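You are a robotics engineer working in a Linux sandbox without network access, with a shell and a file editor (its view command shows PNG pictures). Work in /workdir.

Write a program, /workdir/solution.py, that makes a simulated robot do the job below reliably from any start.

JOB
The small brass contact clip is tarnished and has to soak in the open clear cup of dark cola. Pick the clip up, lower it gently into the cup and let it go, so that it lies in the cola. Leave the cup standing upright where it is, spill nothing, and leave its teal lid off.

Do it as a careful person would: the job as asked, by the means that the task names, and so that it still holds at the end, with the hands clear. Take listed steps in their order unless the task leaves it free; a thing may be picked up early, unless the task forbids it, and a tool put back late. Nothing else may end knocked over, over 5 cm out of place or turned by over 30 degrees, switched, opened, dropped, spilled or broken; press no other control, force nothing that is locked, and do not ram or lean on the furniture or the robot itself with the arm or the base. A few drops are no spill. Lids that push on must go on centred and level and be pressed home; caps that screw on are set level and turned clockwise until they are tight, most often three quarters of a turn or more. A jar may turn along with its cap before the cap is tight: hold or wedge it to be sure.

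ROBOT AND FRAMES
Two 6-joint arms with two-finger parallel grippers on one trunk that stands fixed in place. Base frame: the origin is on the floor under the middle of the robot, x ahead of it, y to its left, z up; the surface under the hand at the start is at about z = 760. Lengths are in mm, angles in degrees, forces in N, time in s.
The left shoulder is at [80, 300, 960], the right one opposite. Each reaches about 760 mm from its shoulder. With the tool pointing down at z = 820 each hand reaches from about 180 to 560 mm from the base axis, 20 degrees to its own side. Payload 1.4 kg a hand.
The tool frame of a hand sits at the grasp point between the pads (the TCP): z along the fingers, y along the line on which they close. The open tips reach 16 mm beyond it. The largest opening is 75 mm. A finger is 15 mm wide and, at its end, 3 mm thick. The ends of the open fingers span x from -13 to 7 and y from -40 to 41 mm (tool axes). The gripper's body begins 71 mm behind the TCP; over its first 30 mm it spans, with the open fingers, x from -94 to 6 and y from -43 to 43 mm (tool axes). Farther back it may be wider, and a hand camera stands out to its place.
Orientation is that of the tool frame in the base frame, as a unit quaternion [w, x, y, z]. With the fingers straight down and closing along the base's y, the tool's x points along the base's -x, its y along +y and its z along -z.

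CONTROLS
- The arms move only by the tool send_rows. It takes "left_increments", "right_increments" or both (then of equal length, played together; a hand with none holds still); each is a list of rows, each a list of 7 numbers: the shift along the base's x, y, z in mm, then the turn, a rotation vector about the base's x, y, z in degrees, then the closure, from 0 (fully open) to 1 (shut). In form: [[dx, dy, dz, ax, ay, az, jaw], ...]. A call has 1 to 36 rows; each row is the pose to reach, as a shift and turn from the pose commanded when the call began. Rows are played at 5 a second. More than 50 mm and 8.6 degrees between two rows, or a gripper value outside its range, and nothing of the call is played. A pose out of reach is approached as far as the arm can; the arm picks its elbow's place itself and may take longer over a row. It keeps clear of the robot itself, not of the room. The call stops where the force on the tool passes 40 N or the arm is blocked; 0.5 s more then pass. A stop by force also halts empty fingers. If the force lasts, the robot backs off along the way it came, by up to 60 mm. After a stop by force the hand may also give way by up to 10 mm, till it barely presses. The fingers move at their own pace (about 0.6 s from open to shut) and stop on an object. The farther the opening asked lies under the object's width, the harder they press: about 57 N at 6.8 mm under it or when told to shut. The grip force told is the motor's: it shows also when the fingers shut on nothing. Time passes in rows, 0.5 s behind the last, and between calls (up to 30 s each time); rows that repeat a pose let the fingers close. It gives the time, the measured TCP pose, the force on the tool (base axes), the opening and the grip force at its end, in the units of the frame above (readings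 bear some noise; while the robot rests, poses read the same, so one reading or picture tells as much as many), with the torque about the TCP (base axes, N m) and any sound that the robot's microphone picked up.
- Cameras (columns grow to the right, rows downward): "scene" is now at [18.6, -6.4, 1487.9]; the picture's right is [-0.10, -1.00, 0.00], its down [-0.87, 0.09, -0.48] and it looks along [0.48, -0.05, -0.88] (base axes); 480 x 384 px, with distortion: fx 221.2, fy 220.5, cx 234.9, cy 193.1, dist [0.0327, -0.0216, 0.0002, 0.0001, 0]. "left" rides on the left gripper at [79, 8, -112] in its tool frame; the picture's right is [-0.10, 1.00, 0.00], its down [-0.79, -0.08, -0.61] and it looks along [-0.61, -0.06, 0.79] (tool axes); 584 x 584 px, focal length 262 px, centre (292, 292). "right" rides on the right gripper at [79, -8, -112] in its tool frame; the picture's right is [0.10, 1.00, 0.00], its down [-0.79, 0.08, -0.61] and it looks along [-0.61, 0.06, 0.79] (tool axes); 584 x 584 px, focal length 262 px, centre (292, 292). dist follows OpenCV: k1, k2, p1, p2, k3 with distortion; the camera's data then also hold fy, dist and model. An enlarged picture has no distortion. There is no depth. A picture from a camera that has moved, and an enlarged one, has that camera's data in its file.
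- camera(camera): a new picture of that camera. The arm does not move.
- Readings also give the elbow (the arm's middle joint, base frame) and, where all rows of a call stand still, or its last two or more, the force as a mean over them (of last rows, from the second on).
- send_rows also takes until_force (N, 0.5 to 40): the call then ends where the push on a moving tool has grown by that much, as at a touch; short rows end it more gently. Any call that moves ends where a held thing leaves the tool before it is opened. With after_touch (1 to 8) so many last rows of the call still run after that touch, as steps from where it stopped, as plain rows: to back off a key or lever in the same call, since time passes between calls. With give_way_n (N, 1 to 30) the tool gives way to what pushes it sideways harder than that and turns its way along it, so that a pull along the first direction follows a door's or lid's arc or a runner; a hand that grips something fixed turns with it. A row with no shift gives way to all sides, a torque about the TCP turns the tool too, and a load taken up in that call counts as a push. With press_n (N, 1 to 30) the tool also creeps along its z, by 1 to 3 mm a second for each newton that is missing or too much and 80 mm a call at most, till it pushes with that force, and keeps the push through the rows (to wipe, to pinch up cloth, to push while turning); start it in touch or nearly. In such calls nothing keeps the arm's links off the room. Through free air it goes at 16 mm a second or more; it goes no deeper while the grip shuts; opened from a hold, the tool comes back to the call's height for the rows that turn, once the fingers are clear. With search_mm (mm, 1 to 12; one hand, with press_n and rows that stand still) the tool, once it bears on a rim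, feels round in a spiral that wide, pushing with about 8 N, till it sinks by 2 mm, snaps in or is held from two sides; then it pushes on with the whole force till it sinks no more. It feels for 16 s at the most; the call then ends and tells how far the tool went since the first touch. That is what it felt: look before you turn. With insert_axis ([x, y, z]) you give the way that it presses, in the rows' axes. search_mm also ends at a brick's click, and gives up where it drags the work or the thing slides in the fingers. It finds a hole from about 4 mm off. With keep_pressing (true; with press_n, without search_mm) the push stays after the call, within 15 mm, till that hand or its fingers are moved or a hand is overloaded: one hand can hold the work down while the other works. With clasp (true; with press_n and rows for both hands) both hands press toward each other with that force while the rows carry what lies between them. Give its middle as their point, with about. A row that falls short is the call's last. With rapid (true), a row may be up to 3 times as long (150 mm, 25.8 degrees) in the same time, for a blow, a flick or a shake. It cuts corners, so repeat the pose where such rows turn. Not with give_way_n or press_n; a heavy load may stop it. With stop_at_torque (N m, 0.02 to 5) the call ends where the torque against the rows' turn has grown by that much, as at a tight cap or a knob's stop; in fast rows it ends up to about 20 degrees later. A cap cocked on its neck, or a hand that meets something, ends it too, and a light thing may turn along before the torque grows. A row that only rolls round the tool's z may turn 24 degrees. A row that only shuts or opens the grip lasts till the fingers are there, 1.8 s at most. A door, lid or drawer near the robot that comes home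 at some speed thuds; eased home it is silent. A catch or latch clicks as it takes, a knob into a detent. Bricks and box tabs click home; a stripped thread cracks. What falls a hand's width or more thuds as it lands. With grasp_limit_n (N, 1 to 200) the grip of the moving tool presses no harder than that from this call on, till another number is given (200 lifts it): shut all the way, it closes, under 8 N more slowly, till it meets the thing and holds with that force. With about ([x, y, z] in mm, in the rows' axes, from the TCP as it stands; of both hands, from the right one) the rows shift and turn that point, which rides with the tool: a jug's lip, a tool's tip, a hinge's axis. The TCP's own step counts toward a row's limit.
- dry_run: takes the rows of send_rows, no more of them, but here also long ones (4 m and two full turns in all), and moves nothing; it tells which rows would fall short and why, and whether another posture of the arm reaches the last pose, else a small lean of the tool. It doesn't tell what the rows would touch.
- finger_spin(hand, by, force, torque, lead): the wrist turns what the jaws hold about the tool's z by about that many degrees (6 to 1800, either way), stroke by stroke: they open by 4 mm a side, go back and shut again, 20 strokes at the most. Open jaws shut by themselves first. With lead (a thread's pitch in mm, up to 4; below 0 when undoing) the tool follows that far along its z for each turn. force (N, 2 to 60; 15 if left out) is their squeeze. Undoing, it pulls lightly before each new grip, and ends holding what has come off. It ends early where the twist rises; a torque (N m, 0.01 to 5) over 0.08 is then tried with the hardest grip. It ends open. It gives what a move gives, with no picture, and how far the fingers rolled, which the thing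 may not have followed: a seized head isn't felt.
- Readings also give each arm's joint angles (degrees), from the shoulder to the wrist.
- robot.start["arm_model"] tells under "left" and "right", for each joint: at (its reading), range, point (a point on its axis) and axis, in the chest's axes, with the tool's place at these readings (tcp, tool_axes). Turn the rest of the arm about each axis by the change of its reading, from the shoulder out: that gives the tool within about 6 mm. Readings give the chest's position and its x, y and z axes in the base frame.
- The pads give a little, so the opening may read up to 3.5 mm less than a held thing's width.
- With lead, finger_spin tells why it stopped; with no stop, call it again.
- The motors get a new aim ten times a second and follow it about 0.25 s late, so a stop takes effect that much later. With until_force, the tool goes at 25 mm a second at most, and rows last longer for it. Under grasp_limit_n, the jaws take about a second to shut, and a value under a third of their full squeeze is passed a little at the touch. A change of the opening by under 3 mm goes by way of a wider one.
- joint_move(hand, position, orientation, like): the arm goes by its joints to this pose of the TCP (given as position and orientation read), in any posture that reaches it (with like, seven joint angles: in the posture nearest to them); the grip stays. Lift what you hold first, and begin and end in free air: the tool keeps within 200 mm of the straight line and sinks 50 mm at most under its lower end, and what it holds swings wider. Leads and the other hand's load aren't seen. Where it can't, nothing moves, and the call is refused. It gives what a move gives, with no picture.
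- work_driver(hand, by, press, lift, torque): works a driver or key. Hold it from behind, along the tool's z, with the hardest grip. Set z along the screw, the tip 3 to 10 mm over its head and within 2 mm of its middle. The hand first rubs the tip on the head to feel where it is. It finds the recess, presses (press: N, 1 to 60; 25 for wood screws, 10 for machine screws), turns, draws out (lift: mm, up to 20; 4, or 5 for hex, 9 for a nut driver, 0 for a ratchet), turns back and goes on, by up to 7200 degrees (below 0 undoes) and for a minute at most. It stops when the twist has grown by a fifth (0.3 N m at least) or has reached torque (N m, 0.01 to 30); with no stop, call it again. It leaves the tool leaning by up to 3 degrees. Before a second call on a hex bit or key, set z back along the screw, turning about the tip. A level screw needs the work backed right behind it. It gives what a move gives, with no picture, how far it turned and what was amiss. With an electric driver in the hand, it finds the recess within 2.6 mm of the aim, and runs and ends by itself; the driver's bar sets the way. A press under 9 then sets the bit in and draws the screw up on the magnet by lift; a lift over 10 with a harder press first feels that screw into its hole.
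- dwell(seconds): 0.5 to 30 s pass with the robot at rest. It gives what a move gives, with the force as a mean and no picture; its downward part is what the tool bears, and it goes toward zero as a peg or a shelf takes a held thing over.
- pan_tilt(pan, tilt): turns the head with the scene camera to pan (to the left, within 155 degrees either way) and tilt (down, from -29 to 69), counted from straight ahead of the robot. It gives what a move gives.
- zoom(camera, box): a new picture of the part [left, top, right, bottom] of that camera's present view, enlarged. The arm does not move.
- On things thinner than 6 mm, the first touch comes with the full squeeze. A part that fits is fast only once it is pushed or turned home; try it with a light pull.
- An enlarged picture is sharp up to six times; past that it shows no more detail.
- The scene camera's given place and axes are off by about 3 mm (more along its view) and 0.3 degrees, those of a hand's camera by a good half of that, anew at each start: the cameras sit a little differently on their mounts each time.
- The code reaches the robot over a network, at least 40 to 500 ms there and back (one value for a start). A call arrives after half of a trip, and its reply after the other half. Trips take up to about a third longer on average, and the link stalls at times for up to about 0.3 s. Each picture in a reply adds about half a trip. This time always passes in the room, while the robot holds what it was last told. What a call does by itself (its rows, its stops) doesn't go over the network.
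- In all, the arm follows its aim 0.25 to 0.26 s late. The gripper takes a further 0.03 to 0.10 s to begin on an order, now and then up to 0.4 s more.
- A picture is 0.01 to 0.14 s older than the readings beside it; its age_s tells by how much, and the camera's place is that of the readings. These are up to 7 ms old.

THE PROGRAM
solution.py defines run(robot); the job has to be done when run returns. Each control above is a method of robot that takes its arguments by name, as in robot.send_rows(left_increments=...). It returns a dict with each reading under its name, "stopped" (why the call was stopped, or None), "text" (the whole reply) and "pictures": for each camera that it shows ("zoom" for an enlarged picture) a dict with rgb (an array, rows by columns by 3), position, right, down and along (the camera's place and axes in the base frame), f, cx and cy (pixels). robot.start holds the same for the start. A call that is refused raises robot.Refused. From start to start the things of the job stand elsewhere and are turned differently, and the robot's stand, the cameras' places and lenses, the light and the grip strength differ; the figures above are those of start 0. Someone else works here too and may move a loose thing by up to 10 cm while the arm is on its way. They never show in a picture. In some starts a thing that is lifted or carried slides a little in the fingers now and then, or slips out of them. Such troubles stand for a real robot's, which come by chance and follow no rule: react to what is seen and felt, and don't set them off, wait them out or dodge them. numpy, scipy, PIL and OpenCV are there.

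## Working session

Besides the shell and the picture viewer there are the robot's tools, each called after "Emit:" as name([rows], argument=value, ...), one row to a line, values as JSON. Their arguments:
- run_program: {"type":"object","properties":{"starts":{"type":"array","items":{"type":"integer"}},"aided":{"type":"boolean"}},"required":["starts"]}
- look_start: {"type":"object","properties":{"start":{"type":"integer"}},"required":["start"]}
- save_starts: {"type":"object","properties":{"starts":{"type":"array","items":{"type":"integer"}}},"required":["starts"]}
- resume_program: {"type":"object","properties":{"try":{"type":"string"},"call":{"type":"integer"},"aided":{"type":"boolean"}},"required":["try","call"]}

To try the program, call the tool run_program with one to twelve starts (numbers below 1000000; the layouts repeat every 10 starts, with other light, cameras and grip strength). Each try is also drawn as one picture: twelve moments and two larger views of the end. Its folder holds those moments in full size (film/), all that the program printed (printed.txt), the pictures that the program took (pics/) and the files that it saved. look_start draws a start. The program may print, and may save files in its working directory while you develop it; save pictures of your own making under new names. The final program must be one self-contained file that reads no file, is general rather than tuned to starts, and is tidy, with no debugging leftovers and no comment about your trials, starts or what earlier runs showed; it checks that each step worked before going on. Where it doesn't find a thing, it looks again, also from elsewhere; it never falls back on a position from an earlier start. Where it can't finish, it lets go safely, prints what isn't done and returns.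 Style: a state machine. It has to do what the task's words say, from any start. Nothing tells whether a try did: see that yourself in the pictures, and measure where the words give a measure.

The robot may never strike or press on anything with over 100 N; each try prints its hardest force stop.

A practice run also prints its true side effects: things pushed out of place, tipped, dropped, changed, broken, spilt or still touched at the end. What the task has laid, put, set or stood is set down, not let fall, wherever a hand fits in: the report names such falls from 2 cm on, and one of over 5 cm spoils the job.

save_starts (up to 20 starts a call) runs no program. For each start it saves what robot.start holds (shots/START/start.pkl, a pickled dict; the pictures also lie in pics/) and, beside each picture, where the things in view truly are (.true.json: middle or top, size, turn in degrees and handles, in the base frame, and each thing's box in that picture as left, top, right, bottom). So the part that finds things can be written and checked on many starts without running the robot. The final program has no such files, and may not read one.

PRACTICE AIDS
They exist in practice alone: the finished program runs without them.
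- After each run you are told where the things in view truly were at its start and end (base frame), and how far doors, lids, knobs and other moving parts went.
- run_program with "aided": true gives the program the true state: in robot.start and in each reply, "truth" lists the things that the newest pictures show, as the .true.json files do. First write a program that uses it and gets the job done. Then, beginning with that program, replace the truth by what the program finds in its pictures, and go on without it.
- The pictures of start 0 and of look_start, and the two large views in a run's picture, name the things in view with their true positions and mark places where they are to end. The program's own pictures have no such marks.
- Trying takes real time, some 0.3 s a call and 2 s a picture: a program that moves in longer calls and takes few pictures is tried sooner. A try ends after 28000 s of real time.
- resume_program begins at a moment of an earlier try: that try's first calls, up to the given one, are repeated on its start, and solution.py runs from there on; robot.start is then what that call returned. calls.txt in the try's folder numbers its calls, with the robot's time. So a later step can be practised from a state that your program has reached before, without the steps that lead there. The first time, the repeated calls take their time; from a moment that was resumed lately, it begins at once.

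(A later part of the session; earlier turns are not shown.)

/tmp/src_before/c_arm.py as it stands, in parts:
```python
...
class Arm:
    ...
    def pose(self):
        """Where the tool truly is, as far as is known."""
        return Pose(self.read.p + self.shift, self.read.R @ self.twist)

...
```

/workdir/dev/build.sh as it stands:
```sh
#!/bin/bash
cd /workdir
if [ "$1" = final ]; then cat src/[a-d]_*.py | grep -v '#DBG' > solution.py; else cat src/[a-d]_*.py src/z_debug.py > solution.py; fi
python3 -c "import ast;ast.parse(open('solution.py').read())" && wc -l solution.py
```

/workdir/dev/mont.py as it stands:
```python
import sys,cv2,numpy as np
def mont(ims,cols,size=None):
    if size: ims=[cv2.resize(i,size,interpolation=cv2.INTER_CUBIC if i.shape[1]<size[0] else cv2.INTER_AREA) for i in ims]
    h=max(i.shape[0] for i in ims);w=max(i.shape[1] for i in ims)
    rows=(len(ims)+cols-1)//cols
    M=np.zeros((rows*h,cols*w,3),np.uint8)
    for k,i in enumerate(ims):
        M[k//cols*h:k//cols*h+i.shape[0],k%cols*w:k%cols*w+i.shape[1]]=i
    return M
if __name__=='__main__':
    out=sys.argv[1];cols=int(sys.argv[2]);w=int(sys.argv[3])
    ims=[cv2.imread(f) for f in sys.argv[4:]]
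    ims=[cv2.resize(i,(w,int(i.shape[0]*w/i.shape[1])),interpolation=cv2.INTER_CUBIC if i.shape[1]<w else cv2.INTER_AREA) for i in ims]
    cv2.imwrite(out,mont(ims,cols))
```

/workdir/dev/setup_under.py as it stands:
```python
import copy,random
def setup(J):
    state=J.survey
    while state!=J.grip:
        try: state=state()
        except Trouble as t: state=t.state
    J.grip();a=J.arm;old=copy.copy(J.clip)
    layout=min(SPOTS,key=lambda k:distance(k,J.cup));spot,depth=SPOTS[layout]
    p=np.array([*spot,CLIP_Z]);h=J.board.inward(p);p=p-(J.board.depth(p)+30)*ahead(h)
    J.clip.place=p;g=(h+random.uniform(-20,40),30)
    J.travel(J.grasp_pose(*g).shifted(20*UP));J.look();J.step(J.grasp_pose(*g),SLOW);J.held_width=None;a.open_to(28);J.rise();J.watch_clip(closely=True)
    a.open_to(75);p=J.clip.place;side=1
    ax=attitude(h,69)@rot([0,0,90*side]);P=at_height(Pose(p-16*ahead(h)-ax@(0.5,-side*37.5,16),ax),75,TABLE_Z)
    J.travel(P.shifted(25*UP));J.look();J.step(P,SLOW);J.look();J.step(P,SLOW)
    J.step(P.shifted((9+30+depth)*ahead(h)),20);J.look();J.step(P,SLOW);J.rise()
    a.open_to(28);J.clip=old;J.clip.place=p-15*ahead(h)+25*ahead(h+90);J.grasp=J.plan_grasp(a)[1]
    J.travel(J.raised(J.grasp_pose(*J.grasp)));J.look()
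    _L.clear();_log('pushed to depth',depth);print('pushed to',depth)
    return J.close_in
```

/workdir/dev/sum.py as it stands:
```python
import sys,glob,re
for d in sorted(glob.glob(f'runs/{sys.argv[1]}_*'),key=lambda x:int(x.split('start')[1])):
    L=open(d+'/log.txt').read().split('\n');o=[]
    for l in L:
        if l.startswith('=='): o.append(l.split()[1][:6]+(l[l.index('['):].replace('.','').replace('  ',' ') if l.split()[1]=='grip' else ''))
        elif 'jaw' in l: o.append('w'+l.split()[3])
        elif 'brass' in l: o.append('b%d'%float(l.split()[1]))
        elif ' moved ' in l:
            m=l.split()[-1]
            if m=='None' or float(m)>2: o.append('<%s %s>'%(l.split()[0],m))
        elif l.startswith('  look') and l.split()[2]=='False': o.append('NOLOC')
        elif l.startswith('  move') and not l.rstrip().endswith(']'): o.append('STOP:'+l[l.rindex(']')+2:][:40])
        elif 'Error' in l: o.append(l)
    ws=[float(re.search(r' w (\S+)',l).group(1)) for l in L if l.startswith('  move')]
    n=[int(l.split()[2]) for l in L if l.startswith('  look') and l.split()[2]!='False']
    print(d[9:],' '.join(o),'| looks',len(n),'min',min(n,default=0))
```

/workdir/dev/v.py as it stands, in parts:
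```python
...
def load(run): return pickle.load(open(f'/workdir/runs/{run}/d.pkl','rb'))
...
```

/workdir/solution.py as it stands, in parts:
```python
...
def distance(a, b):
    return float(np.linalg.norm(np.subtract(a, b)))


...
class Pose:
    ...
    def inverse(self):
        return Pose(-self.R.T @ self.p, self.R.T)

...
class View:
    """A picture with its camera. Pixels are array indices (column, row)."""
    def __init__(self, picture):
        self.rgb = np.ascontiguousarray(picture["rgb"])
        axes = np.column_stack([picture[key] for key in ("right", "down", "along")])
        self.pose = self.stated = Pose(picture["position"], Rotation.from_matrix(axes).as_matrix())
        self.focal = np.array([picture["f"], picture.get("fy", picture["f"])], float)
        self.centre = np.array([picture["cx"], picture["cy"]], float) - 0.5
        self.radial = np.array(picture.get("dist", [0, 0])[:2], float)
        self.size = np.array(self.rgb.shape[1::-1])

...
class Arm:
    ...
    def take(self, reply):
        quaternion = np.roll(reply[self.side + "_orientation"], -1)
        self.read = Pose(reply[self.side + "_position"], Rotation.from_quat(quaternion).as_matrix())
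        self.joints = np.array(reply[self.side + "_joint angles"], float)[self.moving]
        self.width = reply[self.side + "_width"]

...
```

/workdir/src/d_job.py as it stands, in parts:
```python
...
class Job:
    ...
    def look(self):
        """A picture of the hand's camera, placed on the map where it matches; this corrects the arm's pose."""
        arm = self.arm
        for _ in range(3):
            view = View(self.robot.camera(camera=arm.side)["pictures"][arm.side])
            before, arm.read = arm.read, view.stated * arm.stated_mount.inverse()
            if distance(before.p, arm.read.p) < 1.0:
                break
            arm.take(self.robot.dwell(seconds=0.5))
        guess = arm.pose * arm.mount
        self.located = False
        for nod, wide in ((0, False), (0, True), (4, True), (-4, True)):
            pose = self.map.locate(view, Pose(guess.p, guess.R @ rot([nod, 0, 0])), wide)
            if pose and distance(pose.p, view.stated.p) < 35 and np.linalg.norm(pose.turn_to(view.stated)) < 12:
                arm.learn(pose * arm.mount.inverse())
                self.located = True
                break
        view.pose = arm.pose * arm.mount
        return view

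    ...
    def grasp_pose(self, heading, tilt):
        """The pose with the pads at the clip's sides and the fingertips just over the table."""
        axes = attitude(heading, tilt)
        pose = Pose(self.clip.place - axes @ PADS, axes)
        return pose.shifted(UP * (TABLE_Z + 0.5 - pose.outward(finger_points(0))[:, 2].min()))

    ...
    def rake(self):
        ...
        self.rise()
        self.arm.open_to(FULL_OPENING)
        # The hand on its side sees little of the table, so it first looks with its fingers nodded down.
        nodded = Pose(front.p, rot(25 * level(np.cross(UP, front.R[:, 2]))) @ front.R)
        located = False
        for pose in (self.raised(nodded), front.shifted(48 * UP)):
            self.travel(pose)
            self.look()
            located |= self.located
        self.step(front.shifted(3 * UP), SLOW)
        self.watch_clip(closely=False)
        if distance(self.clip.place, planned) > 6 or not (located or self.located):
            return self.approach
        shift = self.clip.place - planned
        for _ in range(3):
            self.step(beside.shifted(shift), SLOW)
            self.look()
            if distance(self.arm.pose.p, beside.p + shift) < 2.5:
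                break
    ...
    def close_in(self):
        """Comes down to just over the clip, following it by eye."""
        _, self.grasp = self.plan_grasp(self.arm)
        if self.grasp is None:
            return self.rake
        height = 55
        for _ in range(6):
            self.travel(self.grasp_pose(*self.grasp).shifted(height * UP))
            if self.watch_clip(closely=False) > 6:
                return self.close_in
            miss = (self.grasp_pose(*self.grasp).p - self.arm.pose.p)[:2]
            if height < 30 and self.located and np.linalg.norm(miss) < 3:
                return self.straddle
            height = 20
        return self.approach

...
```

```bash
cd /workdir; sed -n 1,62p runs/028_start378/log.txt | cut -c1-150; cat > dev/full.py <<'E'
import sys,pickle,cv2,numpy as np
sys.path.insert(0,'dev')
from mont import mont
D=pickle.load(open(f'runs/{sys.argv[1]}/views.pkl','rb')); ims=[]
for i in sys.argv[2].split(','):
    im=cv2.resize(D['views'][int(i)]['rgb'][::-1,::-1,::-1],(440,440),interpolation=cv2.INTER_AREA); cv2.putText(im,i,(3,14),0,.5,(0,255,255)); ims.append(im)
cv2.imwrite('dev/m1.png',mont(ims,3))
E
python3 dev/full.py 028_start378 2,4,9
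```

```text
mount left [-0.9  2.7 -0.6] 95.0
mount right [2.5 2.7 2. ] 98.8
== survey None None
    spot cup True [544.5  70. ]
    spot clip (array([588. , 191.3]), 28)
== choose_arm None None
== approach None None
  move t 9.0 tip [573.9 193.  884.8] err [ 0.7  1.2 -1.7] 0.4 w 28.2 F [-6.8  1.3 -0.6] 
  look 0 139 shift [ 1.3 -6.1 -1.2] [-2.3  0.4 -0.4] tip [576.2 188.8 881.9]
    clip [588.1 190.8] 32 fit 0.5 moved 0.5
== close_in [-62.  20.] None
  move t 11.3 tip [588.8 189.7 817.3] err [-1.8 -2.7 -0.8] 0.2 w 28.2 F [ 4.  -1.7  1.1] 
  look 1 119 shift [ 0.8 -9.3 -1.3] [-2.2  0.4 -0.1] tip [586.4 184.4 816.6]
    clip [588.9 189.3] 212 fit 0.7 moved 1.7
  move t 13.6 tip [589.7 188.2 782.3] err [-1.3  0.7  0.2] 0.4 w 28.2 F [-3.3  0.2  1.4] 
  look 2 113 shift [ 1.  -9.3 -0.5] [-2.1  0.4 -0.1] tip [588.2 189.2 783.2]
    clip [571.3 125.1] 192 fit 1.0 moved 66.6
== close_in [-58.  20.] None
  move t 17.2 tip [571.9 122.1 820.2] err [ 4.1 -1.   0.3] 0.3 w 28.2 F [ 3.9 -1.2 -1.2] 
  look 3 67 shift [ -0.6 -10.   -1.9] [-1.5  1.5  0.3] tip [574.1 121.5 818.8]
    clip [572.7 125.4] 60 fit 0.9 moved 1.4
  move t 19.3 tip [573.3 122.4 785.2] err [-1.2 -0.4  1.1] 0.2 w 28.2 F [ 1.  -0.2  1.5] 
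  look 4 False shift [ -0.6 -10.   -1.9] [-1.5  1.5  0.3] tip [571.9 122.8 785.3]
    clip [572.4 125.3] 124 fit 1.0 moved 0.2
  move t 22.8 tip [573.1 122.3 785.2] err [-0.1 -0.7 -0.1] 0.2 w 28.2 F [-0.4 -0.7  0.4] 
  look 5 False shift [ -0.6 -10.   -1.9] [-1.5  1.5  0.3] tip [573.1 122.4 785. ]
    clip [572.6 125.3] 124 fit 0.9 moved 0.1
  move t 25.2 tip [573.2 122.3 785.2] err [-0.2 -0.9 -0.1] 0.1 w 28.2 F [-5.7 -0.3  1.1] 
  look 6 False shift [ -0.6 -10.   -1.9] [-1.5  1.5  0.3] tip [573.  122.3 784.9]
    clip [572.2 125.3] 132 fit 0.9 moved 0.3
  move t 27.7 tip [572.9 122.3 785.2] err [ 1.4 -0.9  1.7] 0.2 w 28.2 F [3.4 0.1 0.1] 
  look 7 False shift [ -0.6 -10.   -1.9] [-1.5  1.5  0.3] tip [573.9 122.  786.9]
    clip [572.2 125.3] 132 fit 0.9 moved 0.1
  move t 30.0 tip [572.8 122.3 785.2] err [-0.4 -0.6 -1. ] 0.0 w 28.2 F [ 2.7 -0.6  0.6] 
  look 8 False shift [ -0.6 -10.   -1.9] [-1.5  1.5  0.3] tip [571.9 122.6 784. ]
    clip [572.2 125.3] 124 fit 0.9 moved 0.0
== approach [-78.  50.] None
  move t 35.2 tip [571.9 122.6 887.7] err [ 0.4 -1.1 -1.9] 0.4 w 28.2 F [ 0.3 -0.4 -2.1] 
  move t 37.1 tip [572.9 122.3 887.7] err [ 0.7 -0.2  1.3] 0.2 w 28.2 F [6.5 1.2 0.1] 
  look 9 64 shift [ 0.1 -8.4 -1.6] [-1.6  1.3  0.3] tip [574.4 124.5 889.2]
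    clip [572.6 126.4] 64 fit 0.3 moved 1.2
== close_in [-76.  50.] None
  move t 40.0 tip [572.9 123.6 819.7] err [-0.1 -0.6  2.1] 0.3 w 28.2 F [-7.2  0.4  0.5] 
  look 10 72 shift [ 0.2 -6.9 -1.6] [-1.6  1.7  0.1] tip [572.7 125.3 821.6]
    clip [572.6 126.3] 60 fit 1.0 moved 0.1
  move t 42.2 tip [572.9 123.5 784.7] err [-0.3  0.6  0.1] 0.1 w 28.2 F [-1.4  0.5  1.5] 
  look 11 36 shift [ 0.4 -7.1 -1.7] [-1.5  1.8  0.1] tip [572.8 124.5 784.9]
    clip [573.4 126.3] 208 fit 0.8 moved 0.7
== straddle [-84.  45.] None
  move t 44.5 tip [573.6 123.5 764.2] err [-1.1 -1.8 -0. ] 0.3 w 28.1 F [-4.7  0.3  2.5] 
  look 12 False shift [ 0.4 -7.1 -1.7] [-1.5  1.8  0.1] tip [572.4 122.6 764.2]
    clip [573.  126.3] 156 fit 0.9 moved 0.3
== grip [-84.  45.] None
  jaw 0.0 -> 17.3 G 16.1 
  move t 49.6 tip [573.5 121.6 784. ] err [-0.5 -0.  -2.1] 0.2 w 17.3 F [ 3.3  0.  -2. ] 
  look 13 32 shift [ 0.3 -7.2 -2.5] [-1.5  1.7  0.1] tip [572.8 122.2 781.3]
    brass 176.3
== carry [-84.  45.] None
  move t 51.9 tip [572.8 122.2 887.3] err [ 0.2 -1.  -1.9] 0.4 w 17.3 F [-1.3  0.4 -0.1] 
  move t 56.3 tip [548.8  68.8 883. ] err [0.4 0.6 2.4] 0.6 w 17.3 F [-6.  3. -2.] 
  look 14 150 shift [ 2.5 -6.5 -0.1] [-1.5 -2.  -0.8] tip [551.7  69.7 888. ]
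    cup [544.1  69.8] q 87.0 moved 0.4
```

View /workdir/dev/m1.png

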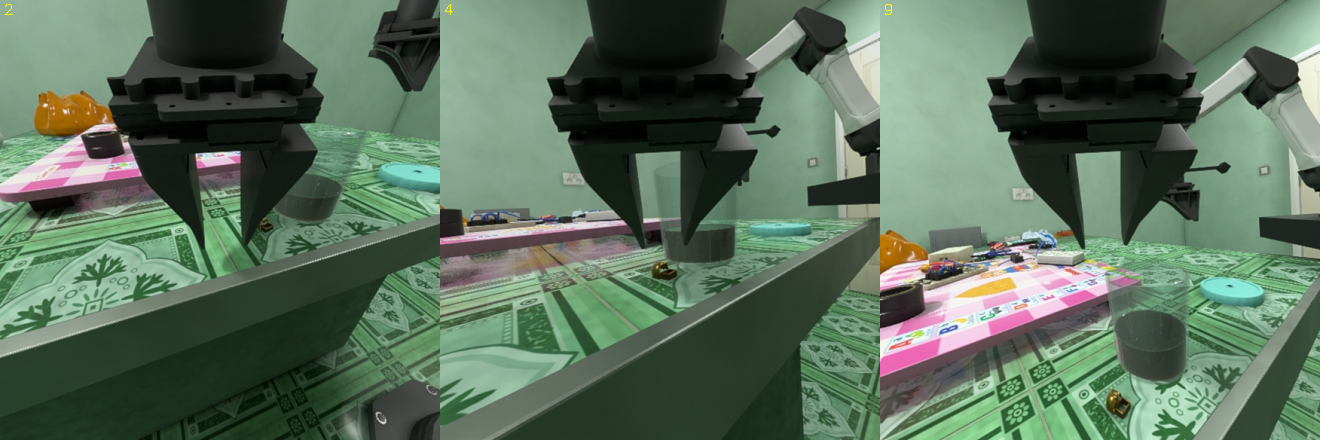

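```bash
cd /workdir; python3 - <<'E'
def rep(a,b,n=1):
    global s
    assert s.count(a)==n,(a,s.count(a))
    s=s.replace(a,b)
p='src/d_job.py'; s=open(p).read()
rep('''        height = 55
        for _ in range(6):''','''        height, located = 55, False
        for _ in range(6):''')
rep('''            miss = (self.grasp_pose(*self.grasp).p - self.arm.pose.p)[:2]
            if height < 30 and self.located and''','''            located |= self.located
            miss = (self.grasp_pose(*self.grasp).p - self.arm.pose.p)[:2]
            if height < 30 and located and''')
open(p,'w').write(s)
E
dev/build.sh
```

```text
1276 solution.py
```

Emit:
run_program(starts=[380,382,384,386,388,392,394,396,398,385,387,408])

```text
start 380: the program ran to its end; ended at 45 s after 41 calls; force stops 0; side effects: none; picture: runs/029_start380/film.png
truly, at the start (base frame, mm): brass contact clip middle [599.0, 216.0, 765.0], turned 88.0 degrees; drinking cup middle [398.0, 121.0, 804.0], turned -64.0 degrees; triple socket middle [595.0, -177.0, 808.0], turned -17.0 degrees; socket lead middle [672.0, -286.0, 811.0]; cup lid middle [262.0, -78.0, 767.0], turned -45.0 degrees; socket lead middle [689.0, -255.0, 814.0]; switch module middle [705.0, -336.0, 811.0], turned -14.0 degrees; switch plate middle [730.0, -343.0, 803.0], turned -14.0 degrees; socket module middle [728.0, -198.0, 805.0], turned -40.0 degrees; twin socket module middle [743.0, -346.0, 812.0], turned -14.0 degrees; wire offcut middle [782.0, -250.0, 798.0]; insulating tape roll middle [722.0, 77.0, 821.0], turned -5.0 degrees; insulating tape roll middle [722.0, 77.0, 804.0], turned -45.0 degrees; lap table middle [778.0, -141.0, 778.0], turned -45.0 degrees; nipper pliers middle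 [828.0, -249.0, 809.0], turned -33.0 degrees; silver-side wire tail middle [769.0, -70.0, 823.0]
truly, at the end (base frame, mm): drinking cup middle [398.0, 121.0, 804.0], turned -64.0 degrees; triple socket middle [595.0, -177.0, 808.0], turned -17.0 degrees; socket lead middle [672.0, -286.0, 811.0]; cup lid middle [262.0, -78.0, 767.0], turned -45.0 degrees; socket lead middle [689.0, -255.0, 814.0]; switch module middle [705.0, -336.0, 811.0], turned -14.0 degrees; jumper wire middle [717.0, -366.0, 824.0]; jumper wire middle [729.0, -350.0, 825.0]; switch plate middle [730.0, -343.0, 803.0], turned -14.0 degrees; socket module middle [728.0, -198.0, 805.0], turned -40.0 degrees; twin socket module middle [743.0, -346.0, 812.0], turned -14.0 degrees; wire offcut middle [782.0, -250.0, 798.0]; insulating tape roll middle [722.0, 77.0, 821.0], turned -5.0 degrees; insulating tape roll middle [722.0, 77.0, 804.0], turned -45.0 degrees; lap table middle [778.0, -141.0, 778.0], turned -45.0 degrees; nipper pliers middle [828.0, -249.0, 809.0], turned -33.0 degrees
Done: the clip was let go in the cola and the cup stands where it stood.

start 382: the program ran to its end; ended at 50 s after 41 calls; force stops 0; side effects: none; picture: runs/029_start382/film.png
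truly, at the start (base frame, mm): brass contact clip middle [453.0, 190.0, 765.0], turned 102.0 degrees; drinking cup middle [386.0, 98.0, 804.0], turned -164.0 degrees; triple socket middle [630.0, -142.0, 808.0], turned -17.0 degrees; cup lid middle [297.0, -42.0, 767.0], turned -45.0 degrees; socket lead middle [707.0, -251.0, 811.0]; socket lead middle [725.0, -220.0, 814.0]; switch module middle [740.0, -301.0, 811.0], turned -14.0 degrees; long screw middle [747.0, -186.0, 798.0], turned -51.0 degrees; switch plate middle [765.0, -307.0, 803.0], turned -14.0 degrees; twin socket module middle [778.0, -311.0, 812.0], turned -14.0 degrees; socket module middle [763.0, -163.0, 805.0], turned -40.0 degrees; insulating tape roll middle [757.0, 112.0, 821.0], turned -5.0 degrees; insulating tape roll middle [757.0, 112.0, 804.0], turned -45.0 degrees; wire offcut middle [817.0, -215.0, 798.0]
truly, at the end (base frame, mm): drinking cup middle [386.0, 98.0, 804.0], turned -164.0 degrees; triple socket middle [630.0, -142.0, 808.0], turned -17.0 degrees; cup lid middle [297.0, -42.0, 767.0], turned -45.0 degrees; socket lead middle [707.0, -251.0, 811.0]; socket lead middle [725.0, -220.0, 814.0]; switch module middle [740.0, -301.0, 811.0], turned -14.0 degrees; switch plate middle [765.0, -307.0, 803.0], turned -14.0 degrees; twin socket module middle [778.0, -311.0, 812.0], turned -14.0 degrees; socket module middle [763.0, -163.0, 805.0], turned -40.0 degrees; insulating tape roll middle [757.0, 112.0, 821.0], turned -5.0 degrees; insulating tape roll middle [757.0, 112.0, 804.0], turned -45.0 degrees; wire offcut middle [817.0, -215.0, 798.0]; wire scrap middle [789.0, -477.0, 762.0]
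Done: the clip was let go in the cola and the cup stands where it stood.

start 384: the program ran to its end; ended at 62 s after 52 calls; force stops 0; side effects: none; picture: runs/029_start384/film.png
truly, at the start (base frame, mm): brass contact clip middle [660.0, 284.0, 765.0], turned -74.0 degrees; drinking cup middle [450.0, 174.0, 804.0], turned -2.0 degrees; cup lid middle [332.0, -7.0, 767.0], turned -45.0 degrees; triple socket middle [665.0, -106.0, 808.0], turned -17.0 degrees; socket lead middle [743.0, -215.0, 811.0]; switch module middle [776.0, -266.0, 811.0], turned -14.0 degrees; socket lead middle [760.0, -184.0, 814.0]; jumper wire middle [788.0, -295.0, 824.0]; jumper wire middle [799.0, -280.0, 825.0]; switch plate middle [800.0, -272.0, 803.0], turned -14.0 degrees; long screw middle [782.0, -151.0, 798.0], turned -51.0 degrees; twin socket module middle [813.0, -275.0, 812.0], turned -14.0 degrees; insulating tape roll middle [793.0, 147.0, 821.0], turned -5.0 degrees; insulating tape roll middle [792.0, 148.0, 804.0], turned -45.0 degrees; socket module middle [798.0, -127.0, 805.0], turned -40.0 degrees
truly, at the end (base frame, mm): drinking cup middle [450.0, 174.0, 804.0], turned -2.0 degrees; cup lid middle [332.0, -7.0, 767.0], turned -45.0 degrees; triple socket middle [665.0, -106.0, 808.0], turned -17.0 degrees; socket lead middle [743.0, -215.0, 811.0]; switch module middle [776.0, -266.0, 811.0], turned -14.0 degrees; socket lead middle [760.0, -184.0, 814.0]; jumper wire middle [788.0, -295.0, 824.0]; jumper wire middle [799.0, -280.0, 825.0]; switch plate middle [800.0, -272.0, 803.0], turned -14.0 degrees; twin socket module middle [813.0, -275.0, 812.0], turned -14.0 degrees; insulating tape roll middle [793.0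, 147.0, 821.0], turned -5.0 degrees; insulating tape roll middle [792.0, 148.0, 804.0], turned -45.0 degrees; socket module middle [798.0, -127.0, 805.0], turned -40.0 degrees
Done: the clip was let go in the cola and the cup stands where it stood.

start 386: the program ran to its end; ended at 68 s after 47 calls; force stops 0; side effects: none; picture: runs/029_start386/film.png
truly, at the start (base frame, mm): brass contact clip middle [601.0, 178.0, 765.0], turned 18.0 degrees; drinking cup middle [495.0, -4.0, 804.0], turned -64.0 degrees; cup lid middle [403.0, -78.0, 767.0], turned -45.0 degrees; triple socket middle [736.0, -177.0, 808.0], turned -17.0 degrees; socket lead middle [813.0, -286.0, 811.0]; socket lead middle [831.0, -255.0, 814.0]
truly, at the end (base frame, mm): drinking cup middle [495.0, -4.0, 804.0], turned -64.0 degrees; cup lid middle [403.0, -78.0, 767.0], turned -45.0 degrees; triple socket middle [736.0, -177.0, 808.0], turned -17.0 degrees; socket lead middle [813.0, -286.0, 811.0]; socket lead middle [831.0, -255.0, 814.0]
Done: the clip was let go in the cola and the cup stands where it stood.

start 388: the program ran to its end; ended at 51 s after 45 calls; force stops 0; side effects: none; picture: runs/029_start388/film.png
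truly, at the start (base frame, mm): drinking cup middle [542.0, 74.0, 804.0], turned 58.0 degrees; cup lid middle [403.0, -78.0, 767.0], turned -45.0 degrees; triple socket middle [736.0, -177.0, 808.0], turned -17.0 degrees; socket lead middle [813.0, -286.0, 811.0]; socket lead middle [831.0, -255.0, 814.0]
truly, at the end (base frame, mm): drinking cup middle [542.0, 74.0, 804.0], turned 58.0 degrees; cup lid middle [403.0, -78.0, 767.0], turned -45.0 degrees; triple socket middle [736.0, -177.0, 808.0], turned -17.0 degrees; socket lead middle [813.0, -286.0, 811.0]; socket lead middle [831.0, -255.0, 814.0]
truly, parts that move: folding leg turns from 0 (shut) to 100 (open) degrees: 0 at the start, 0 to 0 on the way, 0 at the end
Done: the clip was let go in the cola and the cup stands where it stood.

start 392: the program ran to its end; ended at 47 s after 42 calls; force stops 0; side effects: none; picture: runs/029_start392/film.png
truly, at the start (base frame, mm): brass contact clip middle [453.0, 190.0, 765.0], turned 102.0 degrees; drinking cup middle [386.0, 98.0, 804.0], turned -164.0 degrees; triple socket middle [630.0, -142.0, 808.0], turned -17.0 degrees; cup lid middle [297.0, -42.0, 767.0], turned -45.0 degrees; socket lead middle [707.0, -251.0, 811.0]; socket lead middle [725.0, -220.0, 814.0]; switch module middle [740.0, -301.0, 811.0], turned -14.0 degrees; long screw middle [747.0, -186.0, 798.0], turned -51.0 degrees; switch plate middle [765.0, -307.0, 803.0], turned -14.0 degrees; twin socket module middle [778.0, -311.0, 812.0], turned -14.0 degrees; socket module middle [763.0, -163.0, 805.0], turned -40.0 degrees; insulating tape roll middle [757.0, 112.0, 821.0], turned -5.0 degrees; insulating tape roll middle [757.0, 112.0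, 804.0], turned -45.0 degrees; wire offcut middle [817.0, -215.0, 798.0]
truly, at the end (base frame, mm): drinking cup middle [386.0, 98.0, 804.0], turned -164.0 degrees; triple socket middle [630.0, -142.0, 808.0], turned -17.0 degrees; cup lid middle [297.0, -42.0, 767.0], turned -45.0 degrees; socket lead middle [707.0, -251.0, 811.0]; socket lead middle [725.0, -220.0, 814.0]; switch module middle [740.0, -301.0, 811.0], turned -14.0 degrees; switch plate middle [765.0, -307.0, 803.0], turned -14.0 degrees; twin socket module middle [778.0, -311.0, 812.0], turned -14.0 degrees; socket module middle [763.0, -163.0, 805.0], turned -40.0 degrees; insulating tape roll middle [757.0, 112.0, 821.0], turned -5.0 degrees; insulating tape roll middle [757.0, 112.0, 804.0], turned -45.0 degrees; wire offcut middle [817.0, -215.0, 798.0]; wire scrap middle [789.0, -477.0, 762.0]
Done: the clip was let go in the cola and the cup stands where it stood.

start 394: the program ran to its end; ended at 57 s after 51 calls; force stops 0; side effects: none; picture: runs/029_start394/film.png
truly, at the start (base frame, mm): drinking cup middle [450.0, 174.0, 804.0], turned -2.0 degrees; cup lid middle [332.0, -7.0, 767.0], turned -45.0 degrees; triple socket middle [665.0, -106.0, 808.0], turned -17.0 degrees; socket lead middle [743.0, -215.0, 811.0]; switch module middle [776.0, -266.0, 811.0], turned -14.0 degrees; socket lead middle [760.0, -184.0, 814.0]; jumper wire middle [788.0, -295.0, 824.0]; jumper wire middle [799.0, -280.0, 825.0]; switch plate middle [800.0, -272.0, 803.0], turned -14.0 degrees; long screw middle [782.0, -151.0, 798.0], turned -51.0 degrees; twin socket module middle [813.0, -275.0, 812.0], turned -14.0 degrees; insulating tape roll middle [793.0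, 147.0, 821.0], turned -5.0 degrees; insulating tape roll middle [792.0, 148.0, 804.0], turned -45.0 degrees; socket module middle [798.0, -127.0, 805.0], turned -40.0 degrees
truly, at the end (base frame, mm): drinking cup middle [450.0, 174.0, 804.0], turned -2.0 degrees; cup lid middle [332.0, -7.0, 767.0], turned -45.0 degrees; triple socket middle [665.0, -106.0, 808.0], turned -17.0 degrees; socket lead middle [743.0, -215.0, 811.0]; switch module middle [776.0, -266.0, 811.0], turned -14.0 degrees; socket lead middle [760.0, -184.0, 814.0]; jumper wire middle [788.0, -295.0, 824.0]; jumper wire middle [799.0, -280.0, 825.0]; switch plate middle [800.0, -272.0, 803.0], turned -14.0 degrees; twin socket module middle [813.0, -275.0, 812.0], turned -14.0 degrees; insulating tape roll middle [793.0, 147.0, 821.0], turned -5.0 degrees; insulating tape roll middle [792.0, 148.0, 804.0], turned -45.0 degrees; socket module middle [798.0, -127.0, 805.0], turned -40.0 degrees
Done: the clip was let go in the cola and the cup stands where it stood.

start 396: the program ran to its end; ended at 57 s after 43 calls; force stops 0; side effects: none; picture: runs/029_start396/film.png
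truly, at the start (base frame, mm): brass contact clip middle [601.0, 178.0, 765.0], turned 18.0 degrees; drinking cup middle [495.0, -4.0, 804.0], turned -64.0 degrees; cup lid middle [403.0, -78.0, 767.0], turned -45.0 degrees; triple socket middle [736.0, -177.0, 808.0], turned -17.0 degrees; socket lead middle [813.0, -286.0, 811.0]; socket lead middle [831.0, -255.0, 814.0]
truly, at the end (base frame, mm): drinking cup middle [495.0, -4.0, 804.0], turned -64.0 degrees; cup lid middle [403.0, -78.0, 767.0], turned -45.0 degrees; triple socket middle [736.0, -177.0, 808.0], turned -17.0 degrees; socket lead middle [813.0, -286.0, 811.0]; socket lead middle [831.0, -255.0, 814.0]
Done: the clip was let go in the cola and the cup stands where it stood.

start 398: the program ran to its end; ended at 61 s after 41 calls; force stops 0; side effects: none; picture: runs/029_start398/film.png
truly, at the start (base frame, mm): brass contact clip middle [586.0, 197.0, 765.0], turned 30.0 degrees; drinking cup middle [542.0, 74.0, 804.0], turned 58.0 degrees; cup lid middle [403.0, -78.0, 767.0], turned -45.0 degrees; triple socket middle [736.0, -177.0, 808.0], turned -17.0 degrees; socket lead middle [813.0, -286.0, 811.0]; socket lead middle [831.0, -255.0, 814.0]
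truly, at the end (base frame, mm): drinking cup middle [542.0, 74.0, 804.0], turned 58.0 degrees; cup lid middle [403.0, -78.0, 767.0], turned -45.0 degrees; triple socket middle [736.0, -177.0, 808.0], turned -17.0 degrees; socket lead middle [813.0, -286.0, 811.0]; socket lead middle [831.0, -255.0, 814.0]
truly, parts that move: folding leg turns from 0 (shut) to 100 (open) degrees: 0 at the start, 0 to 0 on the way, 0 at the end
Done: the clip was let go in the cola and the cup stands where it stood.

start 385: the program ran to its end; ended at 50 s after 41 calls; force stops 0; side effects: none; picture: runs/029_start385/film.png
truly, at the start (base frame, mm): brass contact clip middle [606.0, 270.0, 765.0], turned -53.0 degrees; drinking cup middle [418.0, 142.0, 804.0], turned -103.0 degrees; triple socket middle [595.0, -177.0, 808.0], turned -17.0 degrees; cup lid middle [262.0, -78.0, 767.0], turned -45.0 degrees; socket lead middle [672.0, -286.0, 811.0]; socket lead middle [689.0, -255.0, 814.0]; switch module middle [705.0, -336.0, 811.0], turned -14.0 degrees; switch plate middle [730.0, -343.0, 803.0], turned -14.0 degrees; twin socket module middle [743.0, -346.0, 812.0], turned -14.0 degrees; socket module middle [728.0, -198.0, 805.0], turned -40.0 degrees; insulating tape roll middle [722.0, 77.0, 821.0], turned -5.0 degrees; insulating tape roll middle [722.0, 77.0, 804.0], turned -45.0 degrees; wire offcut middle [782.0, -250.0, 798.0]; lap table middle [778.0, -141.0, 778.0], turned -45.0 degrees; nipper pliers middle [828.0, -249.0, 809.0], turned -33.0 degrees; silver-side wire tail middle [769.0, -70.0, 823.0]
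truly, at the end (base frame, mm): drinking cup middle [418.0, 142.0, 804.0], turned -103.0 degrees; triple socket middle [595.0, -177.0, 808.0], turned -17.0 degrees; cup lid middle [262.0, -78.0, 767.0], turned -45.0 degrees; socket lead middle [672.0, -286.0, 811.0]; socket lead middle [689.0, -255.0, 814.0]; switch module middle [705.0, -336.0, 811.0], turned -14.0 degrees; jumper wire middle [717.0, -366.0, 824.0]; jumper wire middle [729.0, -350.0, 825.0]; switch plate middle [730.0, -343.0, 803.0], turned -14.0 degrees; socket module middle [728.0, -198.0, 805.0], turned -40.0 degrees; twin socket module middle [743.0, -346.0, 812.0], turned -14.0 degrees; insulating tape roll middle [722.0, 77.0, 821.0], turned -5.0 degrees; wire offcut middle [782.0, -250.0, 798.0]; insulating tape roll middle [722.0, 77.0, 804.0], turned -45.0 degrees; lap table middle [778.0, -141.0, 778.0], turned -45.0 degrees; nipper pliers middle [828.0, -249.0, 809.0], turned -33.0 degrees
Done: the clip was let go in the cola and the cup stands where it stood.

start 387: the program ran to its end; ended at 55 s after 44 calls; force stops 0; side effects: none; picture: runs/029_start387/film.png
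truly, at the start (base frame, mm): drinking cup middle [359.0, 62.0, 804.0], turned 24.0 degrees; triple socket middle [595.0, -177.0, 808.0], turned -17.0 degrees; socket lead middle [672.0, -286.0, 811.0]; cup lid middle [262.0, -78.0, 767.0], turned -45.0 degrees; socket lead middle [689.0, -255.0, 814.0]; switch module middle [705.0, -336.0, 811.0], turned -14.0 degrees; jumper wire middle [717.0, -366.0, 824.0]; jumper wire middle [729.0, -350.0, 825.0]; switch plate middle [730.0, -343.0, 803.0], turned -14.0 degrees; socket module middle [728.0, -198.0, 805.0], turned -40.0 degrees; twin socket module middle [743.0, -346.0, 812.0], turned -14.0 degrees; wire offcut middle [782.0, -250.0, 798.0]; insulating tape roll middle [722.0, 77.0, 821.0], turned -5.0 degrees; insulating tape roll middle [722.0, 77.0, 804.0], turned -45.0 degrees; lap table middle [778.0, -141.0, 778.0], turned -45.0 degrees; nipper pliers middle [828.0, -249.0, 809.0], turned -33.0 degrees
truly, at the end (base frame, mm): drinking cup middle [359.0, 62.0, 804.0], turned 24.0 degrees; triple socket middle [595.0, -177.0, 808.0], turned -17.0 degrees; socket lead middle [672.0, -286.0, 811.0]; cup lid middle [262.0, -78.0, 767.0], turned -45.0 degrees; socket lead middle [689.0, -255.0, 814.0]; switch module middle [705.0, -336.0, 811.0], turned -14.0 degrees; switch plate middle [730.0, -343.0, 803.0], turned -14.0 degrees; socket module middle [728.0, -198.0, 805.0], turned -40.0 degrees; twin socket module middle [743.0, -346.0, 812.0], turned -14.0 degrees; wire offcut middle [782.0, -250.0, 798.0]; insulating tape roll middle [722.0, 77.0, 821.0], turned -5.0 degrees; insulating tape roll middle [722.0, 77.0, 804.0], turned -45.0 degrees; lap table middle [778.0, -141.0, 778.0], turned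 -45.0 degrees; nipper pliers middle [828.0, -249.0, 809.0], turned -33.0 degrees; wire scrap middle [754.0, -513.0, 762.0]
Done: the clip was let go in the cola and the cup stands where it stood.

start 408: the program ran to its end; ended at 63 s after 47 calls; force stops 0; side effects: none; picture: runs/029_start408/film.png
truly, at the start (base frame, mm): drinking cup middle [542.0, 74.0, 804.0], turned 58.0 degrees; cup lid middle [403.0, -78.0, 767.0], turned -45.0 degrees; triple socket middle [736.0, -177.0, 808.0], turned -17.0 degrees; socket lead middle [813.0, -286.0, 811.0]; socket lead middle [831.0, -255.0, 814.0]
truly, at the end (base frame, mm): drinking cup middle [542.0, 74.0, 804.0], turned 59.0 degrees; cup lid middle [403.0, -78.0, 767.0], turned -45.0 degrees; triple socket middle [736.0, -177.0, 808.0], turned -17.0 degrees; socket lead middle [813.0, -286.0, 811.0]; socket lead middle [831.0, -255.0, 814.0]
truly, parts that move: folding leg turns from 0 (shut) to 100 (open) degrees: 0 at the start, 0 to 0 on the way, 0 at the end
Done: the clip was let go in the cola and the cup stands where it stood.
```

```bash
cd /workdir; python3 dev/sum.py 029 | cut -c1-600
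```

```text
start380 survey choose approa close_ stradd grip[ 6 20] None w10.9 b145 carry lower releas w15.2 b0 withdr check | looks 11 min 64
start382 survey choose approa close_ stradd grip[18 10] None w11.4 b173 carry lower releas w16.2 b0 withdr check | looks 11 min 50
start384 survey choose approa close_ stradd grip[14 30] None w11.3 b163 carry lower releas w15.9 b0 withdr check | looks 11 min 36
start385 survey choose approa close_ stradd grip[38 20] None w10.7 b149 carry lower releas w15.3 b0 withdr check | looks 11 min 52
start386 survey choose approa close_ stradd grip[20 20] None w13.5 b174 carry lower releas w17.6 b0 withdr check | looks 13 min 65
start387 survey choose approa close_ <clip 55.4> close_ stradd grip[10 10] None w11.1 b164 carry lower releas w15.2 b0 withdr check | looks 12 min 76
start388 survey choose approa close_ stradd grip[-58 20] None w10.8 b122 carry lower releas w15.2 b0 withdr check | looks 13 min 91
start392 survey choose approa close_ stradd grip[14 10] None w11.5 b182 carry lower releas w16.3 b0 withdr check | looks 11 min 44
start394 survey choose approa close_ stradd grip[18 30] None w11.0 b143 carry lower releas w15.9 b0 withdr check | looks 11 min 36
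start396 survey choose approa close_ stradd grip[20 20] None w13.5 b178 carry lower releas w18.8 b0 withdr check | looks 12 min 66
start398 survey choose approa close_ stradd grip[-54 20] None w10.9 b126 carry lower releas w15.0 b0 withdr check | looks 11 min 86
start408 survey choose approa close_ <clip 83.6> close_ NOLOC stradd NOLOC grip[-66 45] None w11.2 b84 carry lower releas w15.9 b0 withdr check | looks 11 min 25
```

```bash
cd /workdir; cut -c1-60 runs/029_start384/calls.txt | awk '{printf "%s | ", $0}' | sed 's/  */ /g' | cut -c1-1800; echo; grep -v "^    \|mount" runs/029_start408/log.txt | cut -c1-130 | sed -n 8,60p
```

```text
1 1.5 s pan_tilt | 2 2.8 s dwell | 3 3.0 s camera | 4 3.4 s zoom | 5 3.8 s zoom | 6 4.1 s zoom | 7 5.5 s zoom | 8 6.1 s zoom | 9 10.2 s send_rows | 10 10.4 s camera | 11 11.8 s dwell | 12 12.1 s camera | 13 13.4 s dwell | 14 13.7 s camera | 15 15.1 s dwell | 16 15.5 s zoom | 17 17.7 s send_rows | 18 18.0 s camera | 19 20.3 s send_rows | 20 20.5 s camera | 21 22.8 s send_rows | 22 23.1 s camera | 23 26.7 s send_rows | 24 28.7 s send_rows | 25 28.9 s camera | 26 31.6 s send_rows | 27 35.0 s send_rows | 28 35.3 s camera | 29 36.6 s dwell | 30 36.9 s camera | 31 39.2 s send_rows | 32 39.5 s camera | 33 41.9 s send_rows | 34 42.1 s camera | 35 43.5 s dwell | 36 43.7 s camera | 37 46.1 s send_rows | 38 46.3 s camera | 39 47.7 s dwell | 40 48.0 s camera | 41 50.2 s send_rows | 42 50.5 s camera | 43 52.4 s send_rows | 44 52.6 s camera | 45 54.9 s send_rows | 46 57.1 s send_rows | 47 59.7 s send_rows | 48 59.9 s camera | 49 60.3 s zoom | 50 60.7 s zoom | 51 61.0 s zoom | 52 61.4 s zoom | 

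  look 1 120 shift [-0.2 -1.8 -0.8] [-2.   0.8  0.4] tip [586.8 194.6 819. ]
  move t 17.0 tip [588.1 195.7 782.3] err [-0.3 -0.4 -0.3] 0.4 w 28.1 F [-1.2  0.   2.2] 
  look 2 85 shift [-0.3 -2.  -0.6] [-2.   0.7  0.3] tip [587.6 195.3 782.4]
== close_in [-58.  20.] None
  move t 20.8 tip [525.9 138.9 819.7] err [ 1.3 -0.2  0.3] 0.5 w 28.1 F [ 1.5 -0.1 -0.9] 
  look 3 69 shift [-0.7 -2.  -0.3] [-1.4  1.   0.6] tip [526.4 139.4 820.5]
  move t 23.4 tip [526.8 138.3 784.7] err [-0.8 -1.4 -1.1] 0.2 w 28.1 F [1.  1.5 2. ] 
  look 4 False shift [-0.7 -2.  -0.3] [-1.4  1.   0.6] tip [525.4 137.5 783.6]
== straddle [-66.  45.] None
  move t 26.2 tip [524.9 137.5 764.2] err [ 0.8 -0.7 -0.8] 0.3 w 28.1 F [-0.1  0.3  1.5] 
  look 5 False shift [-0.7 -2.  -0.3] [-1.4  1.   0.6] tip [525.2 137.3 763.3]
== grip [-66.  45.] None
  jaw 0.0 -> 11.2 G 22.1 
  move t 32.7 tip [526.3 136.2 783.3] err [-1.4  0.1 -0.3] 0.6 w 11.2 F [ 0.4 -0.3 -2.3] 
  look 6 25 shift [ 0.4 -1.5 -0. ] [-1.4  1.8  0.3] tip [525.3 137.6 783.2]
== carry [-66.  45.] None
  move t 35.5 tip [525.3 137.6 887.3] err [ 0.3 -0.6  0.2] 0.1 w 11.2 F [-1.1  0.4 -1.9] 
  move t 39.4 tip [546.3  76.1 883. ] err [ 1.   2.  -0.3] 0.6 w 11.2 F [-11.4   6.2  -3.1] 
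  look 7 153 shift [ 1.5  0.4 -0.3] [-1.6 -1.2 -0.2] tip [549.1  79.5 883.4]
== lower [-66.  45.] [-14.8  20. ]
  move t 42.1 tip [546.8  75.7 860. ] err [ 0.2 -0.6  0.6] 0.1 w 11.2 F [-6.   3.1 -1. ] 
  look 8 150 shift [ 1.5  0.8 -1.1] [-1.8 -1.3 -0.2] tip [546.8  75.4 860.1]
  move t 44.8 tip [546.7  75.8 834. ] err [ 0.3  0.8 -2. ] 0.2 w 11.2 F [ 2.1 -1.6  0.6] 
  look 9 140 shift [ 0.4 -0.9 -0.9] [-1.7 -1.4  0. ] tip [545.4  74.5 832.3]
  move t 47.6 tip [545.9  76.2 814. ] err [1.5 1.4 1.9] 0.4 w 11.2 F [ 0.  -0.2  2.1] 
  look 10 142 shift [ 0.1 -1.5 -0.5] [-1.6 -1.3  0. ] tip [546.9  76.8 816.4]
  move t 50.2 tip [545.9  76.2 804. ] err [-0.4  0.1 -0.2] 0.5 w 11.2 F [ 1.1 -0.7  2.2] 
  look 11 128 shift [ 0.1 -0.9 -0.6] [-1.7 -1.4  0.1] tip [545.4  76.5 803.8]
== release [-66.  45.] [-14.8  20. ]
  jaw 15.7 -> 15.9 G 0.0 
  look 12 127 shift [-0.1 -0.9 -0.6] [-1.7 -1.3  0. ] tip [546.   76.3 803.2]
== withdraw [-66.  45.] [-14.8  20. ]
  move t 55.0 tip [545.9  76.2 823. ] err [-0.3 -0.1 -2.3] 0.5 w 15.9 F [-0.9  1.8 -1.8] 
  move t 57.2 tip [545.9  76.2 883. ] err [-0.1  0.4  0.7] 0.2 w 15.9 F [-2.1  1.5  0.5] 
  move t 61.0 tip [396.8 300.5 882.6] err [ 0.5 -0.6  2.7] 0.4 w 15.9 F [ 3.5 -1.   0.6] 
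== check [-66.  45.] [-14.8  20. ]
```

```bash
cd /workdir; python3 - <<'E'
import json,glob
for f in sorted(glob.glob('runs/029_start384/pics/01*_left.json')): print(f[-13:], json.load(open(f))['position'])
def rep(a,b,n=1):
    global s
    assert s.count(a)==n,(a,s.count(a))
    s=s.replace(a,b)
p='src/d_job.py'; s=open(p).read()
rep('''        for _ in range(3):
            view = View(self.robot.camera(camera=arm.side)["pictures"][arm.side])
            before, arm.read = arm.read, view.stated * arm.stated_mount.inverse()
            if distance(before.p, arm.read.p) < 1.0:
                break
            arm.take(self.robot.dwell(seconds=0.5))
''','''        for waits_left in (2, 1, 0):
            view = View(self.robot.camera(camera=arm.side)["pictures"][arm.side])
            before, arm.read = arm.read, view.stated * arm.stated_mount.inverse()
            if distance(before.p, arm.read.p) < 1.0 or not waits_left:
                break
            arm.take(self.robot.dwell(seconds=0.5))
''')
open(p,'w').write(s)
E
dev/build.sh && cat dev/setup_under.py >> solution.py && echo '
SPOTS={(359,62):((560,110),22),(398,121):((600,150),15),(450,174):((665,215),10)}' >> solution.py; sed -n 8,10p runs/029_start384/log.txt
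```

```text
011_left.json [530.5, 261.0, 943.0]
013_left.json [530.5, 260.9, 943.0]
015_left.json [530.6, 260.9, 943.0]
1276 solution.py
  move t 10.2 tip [666.3 287.6 886.3] err [ 0.2 -0.6 -2.4] 0.1 w 28.4 F [-10.3   1.2  -1.8] 
  look 0 59 shift [ 2.3  6.2 -1.9] [-0.   1.6  2.8] tip [668.6 292.9 881.8]
    clip [664.5 287. ] 284 fit 0.4 moved 0.4
```

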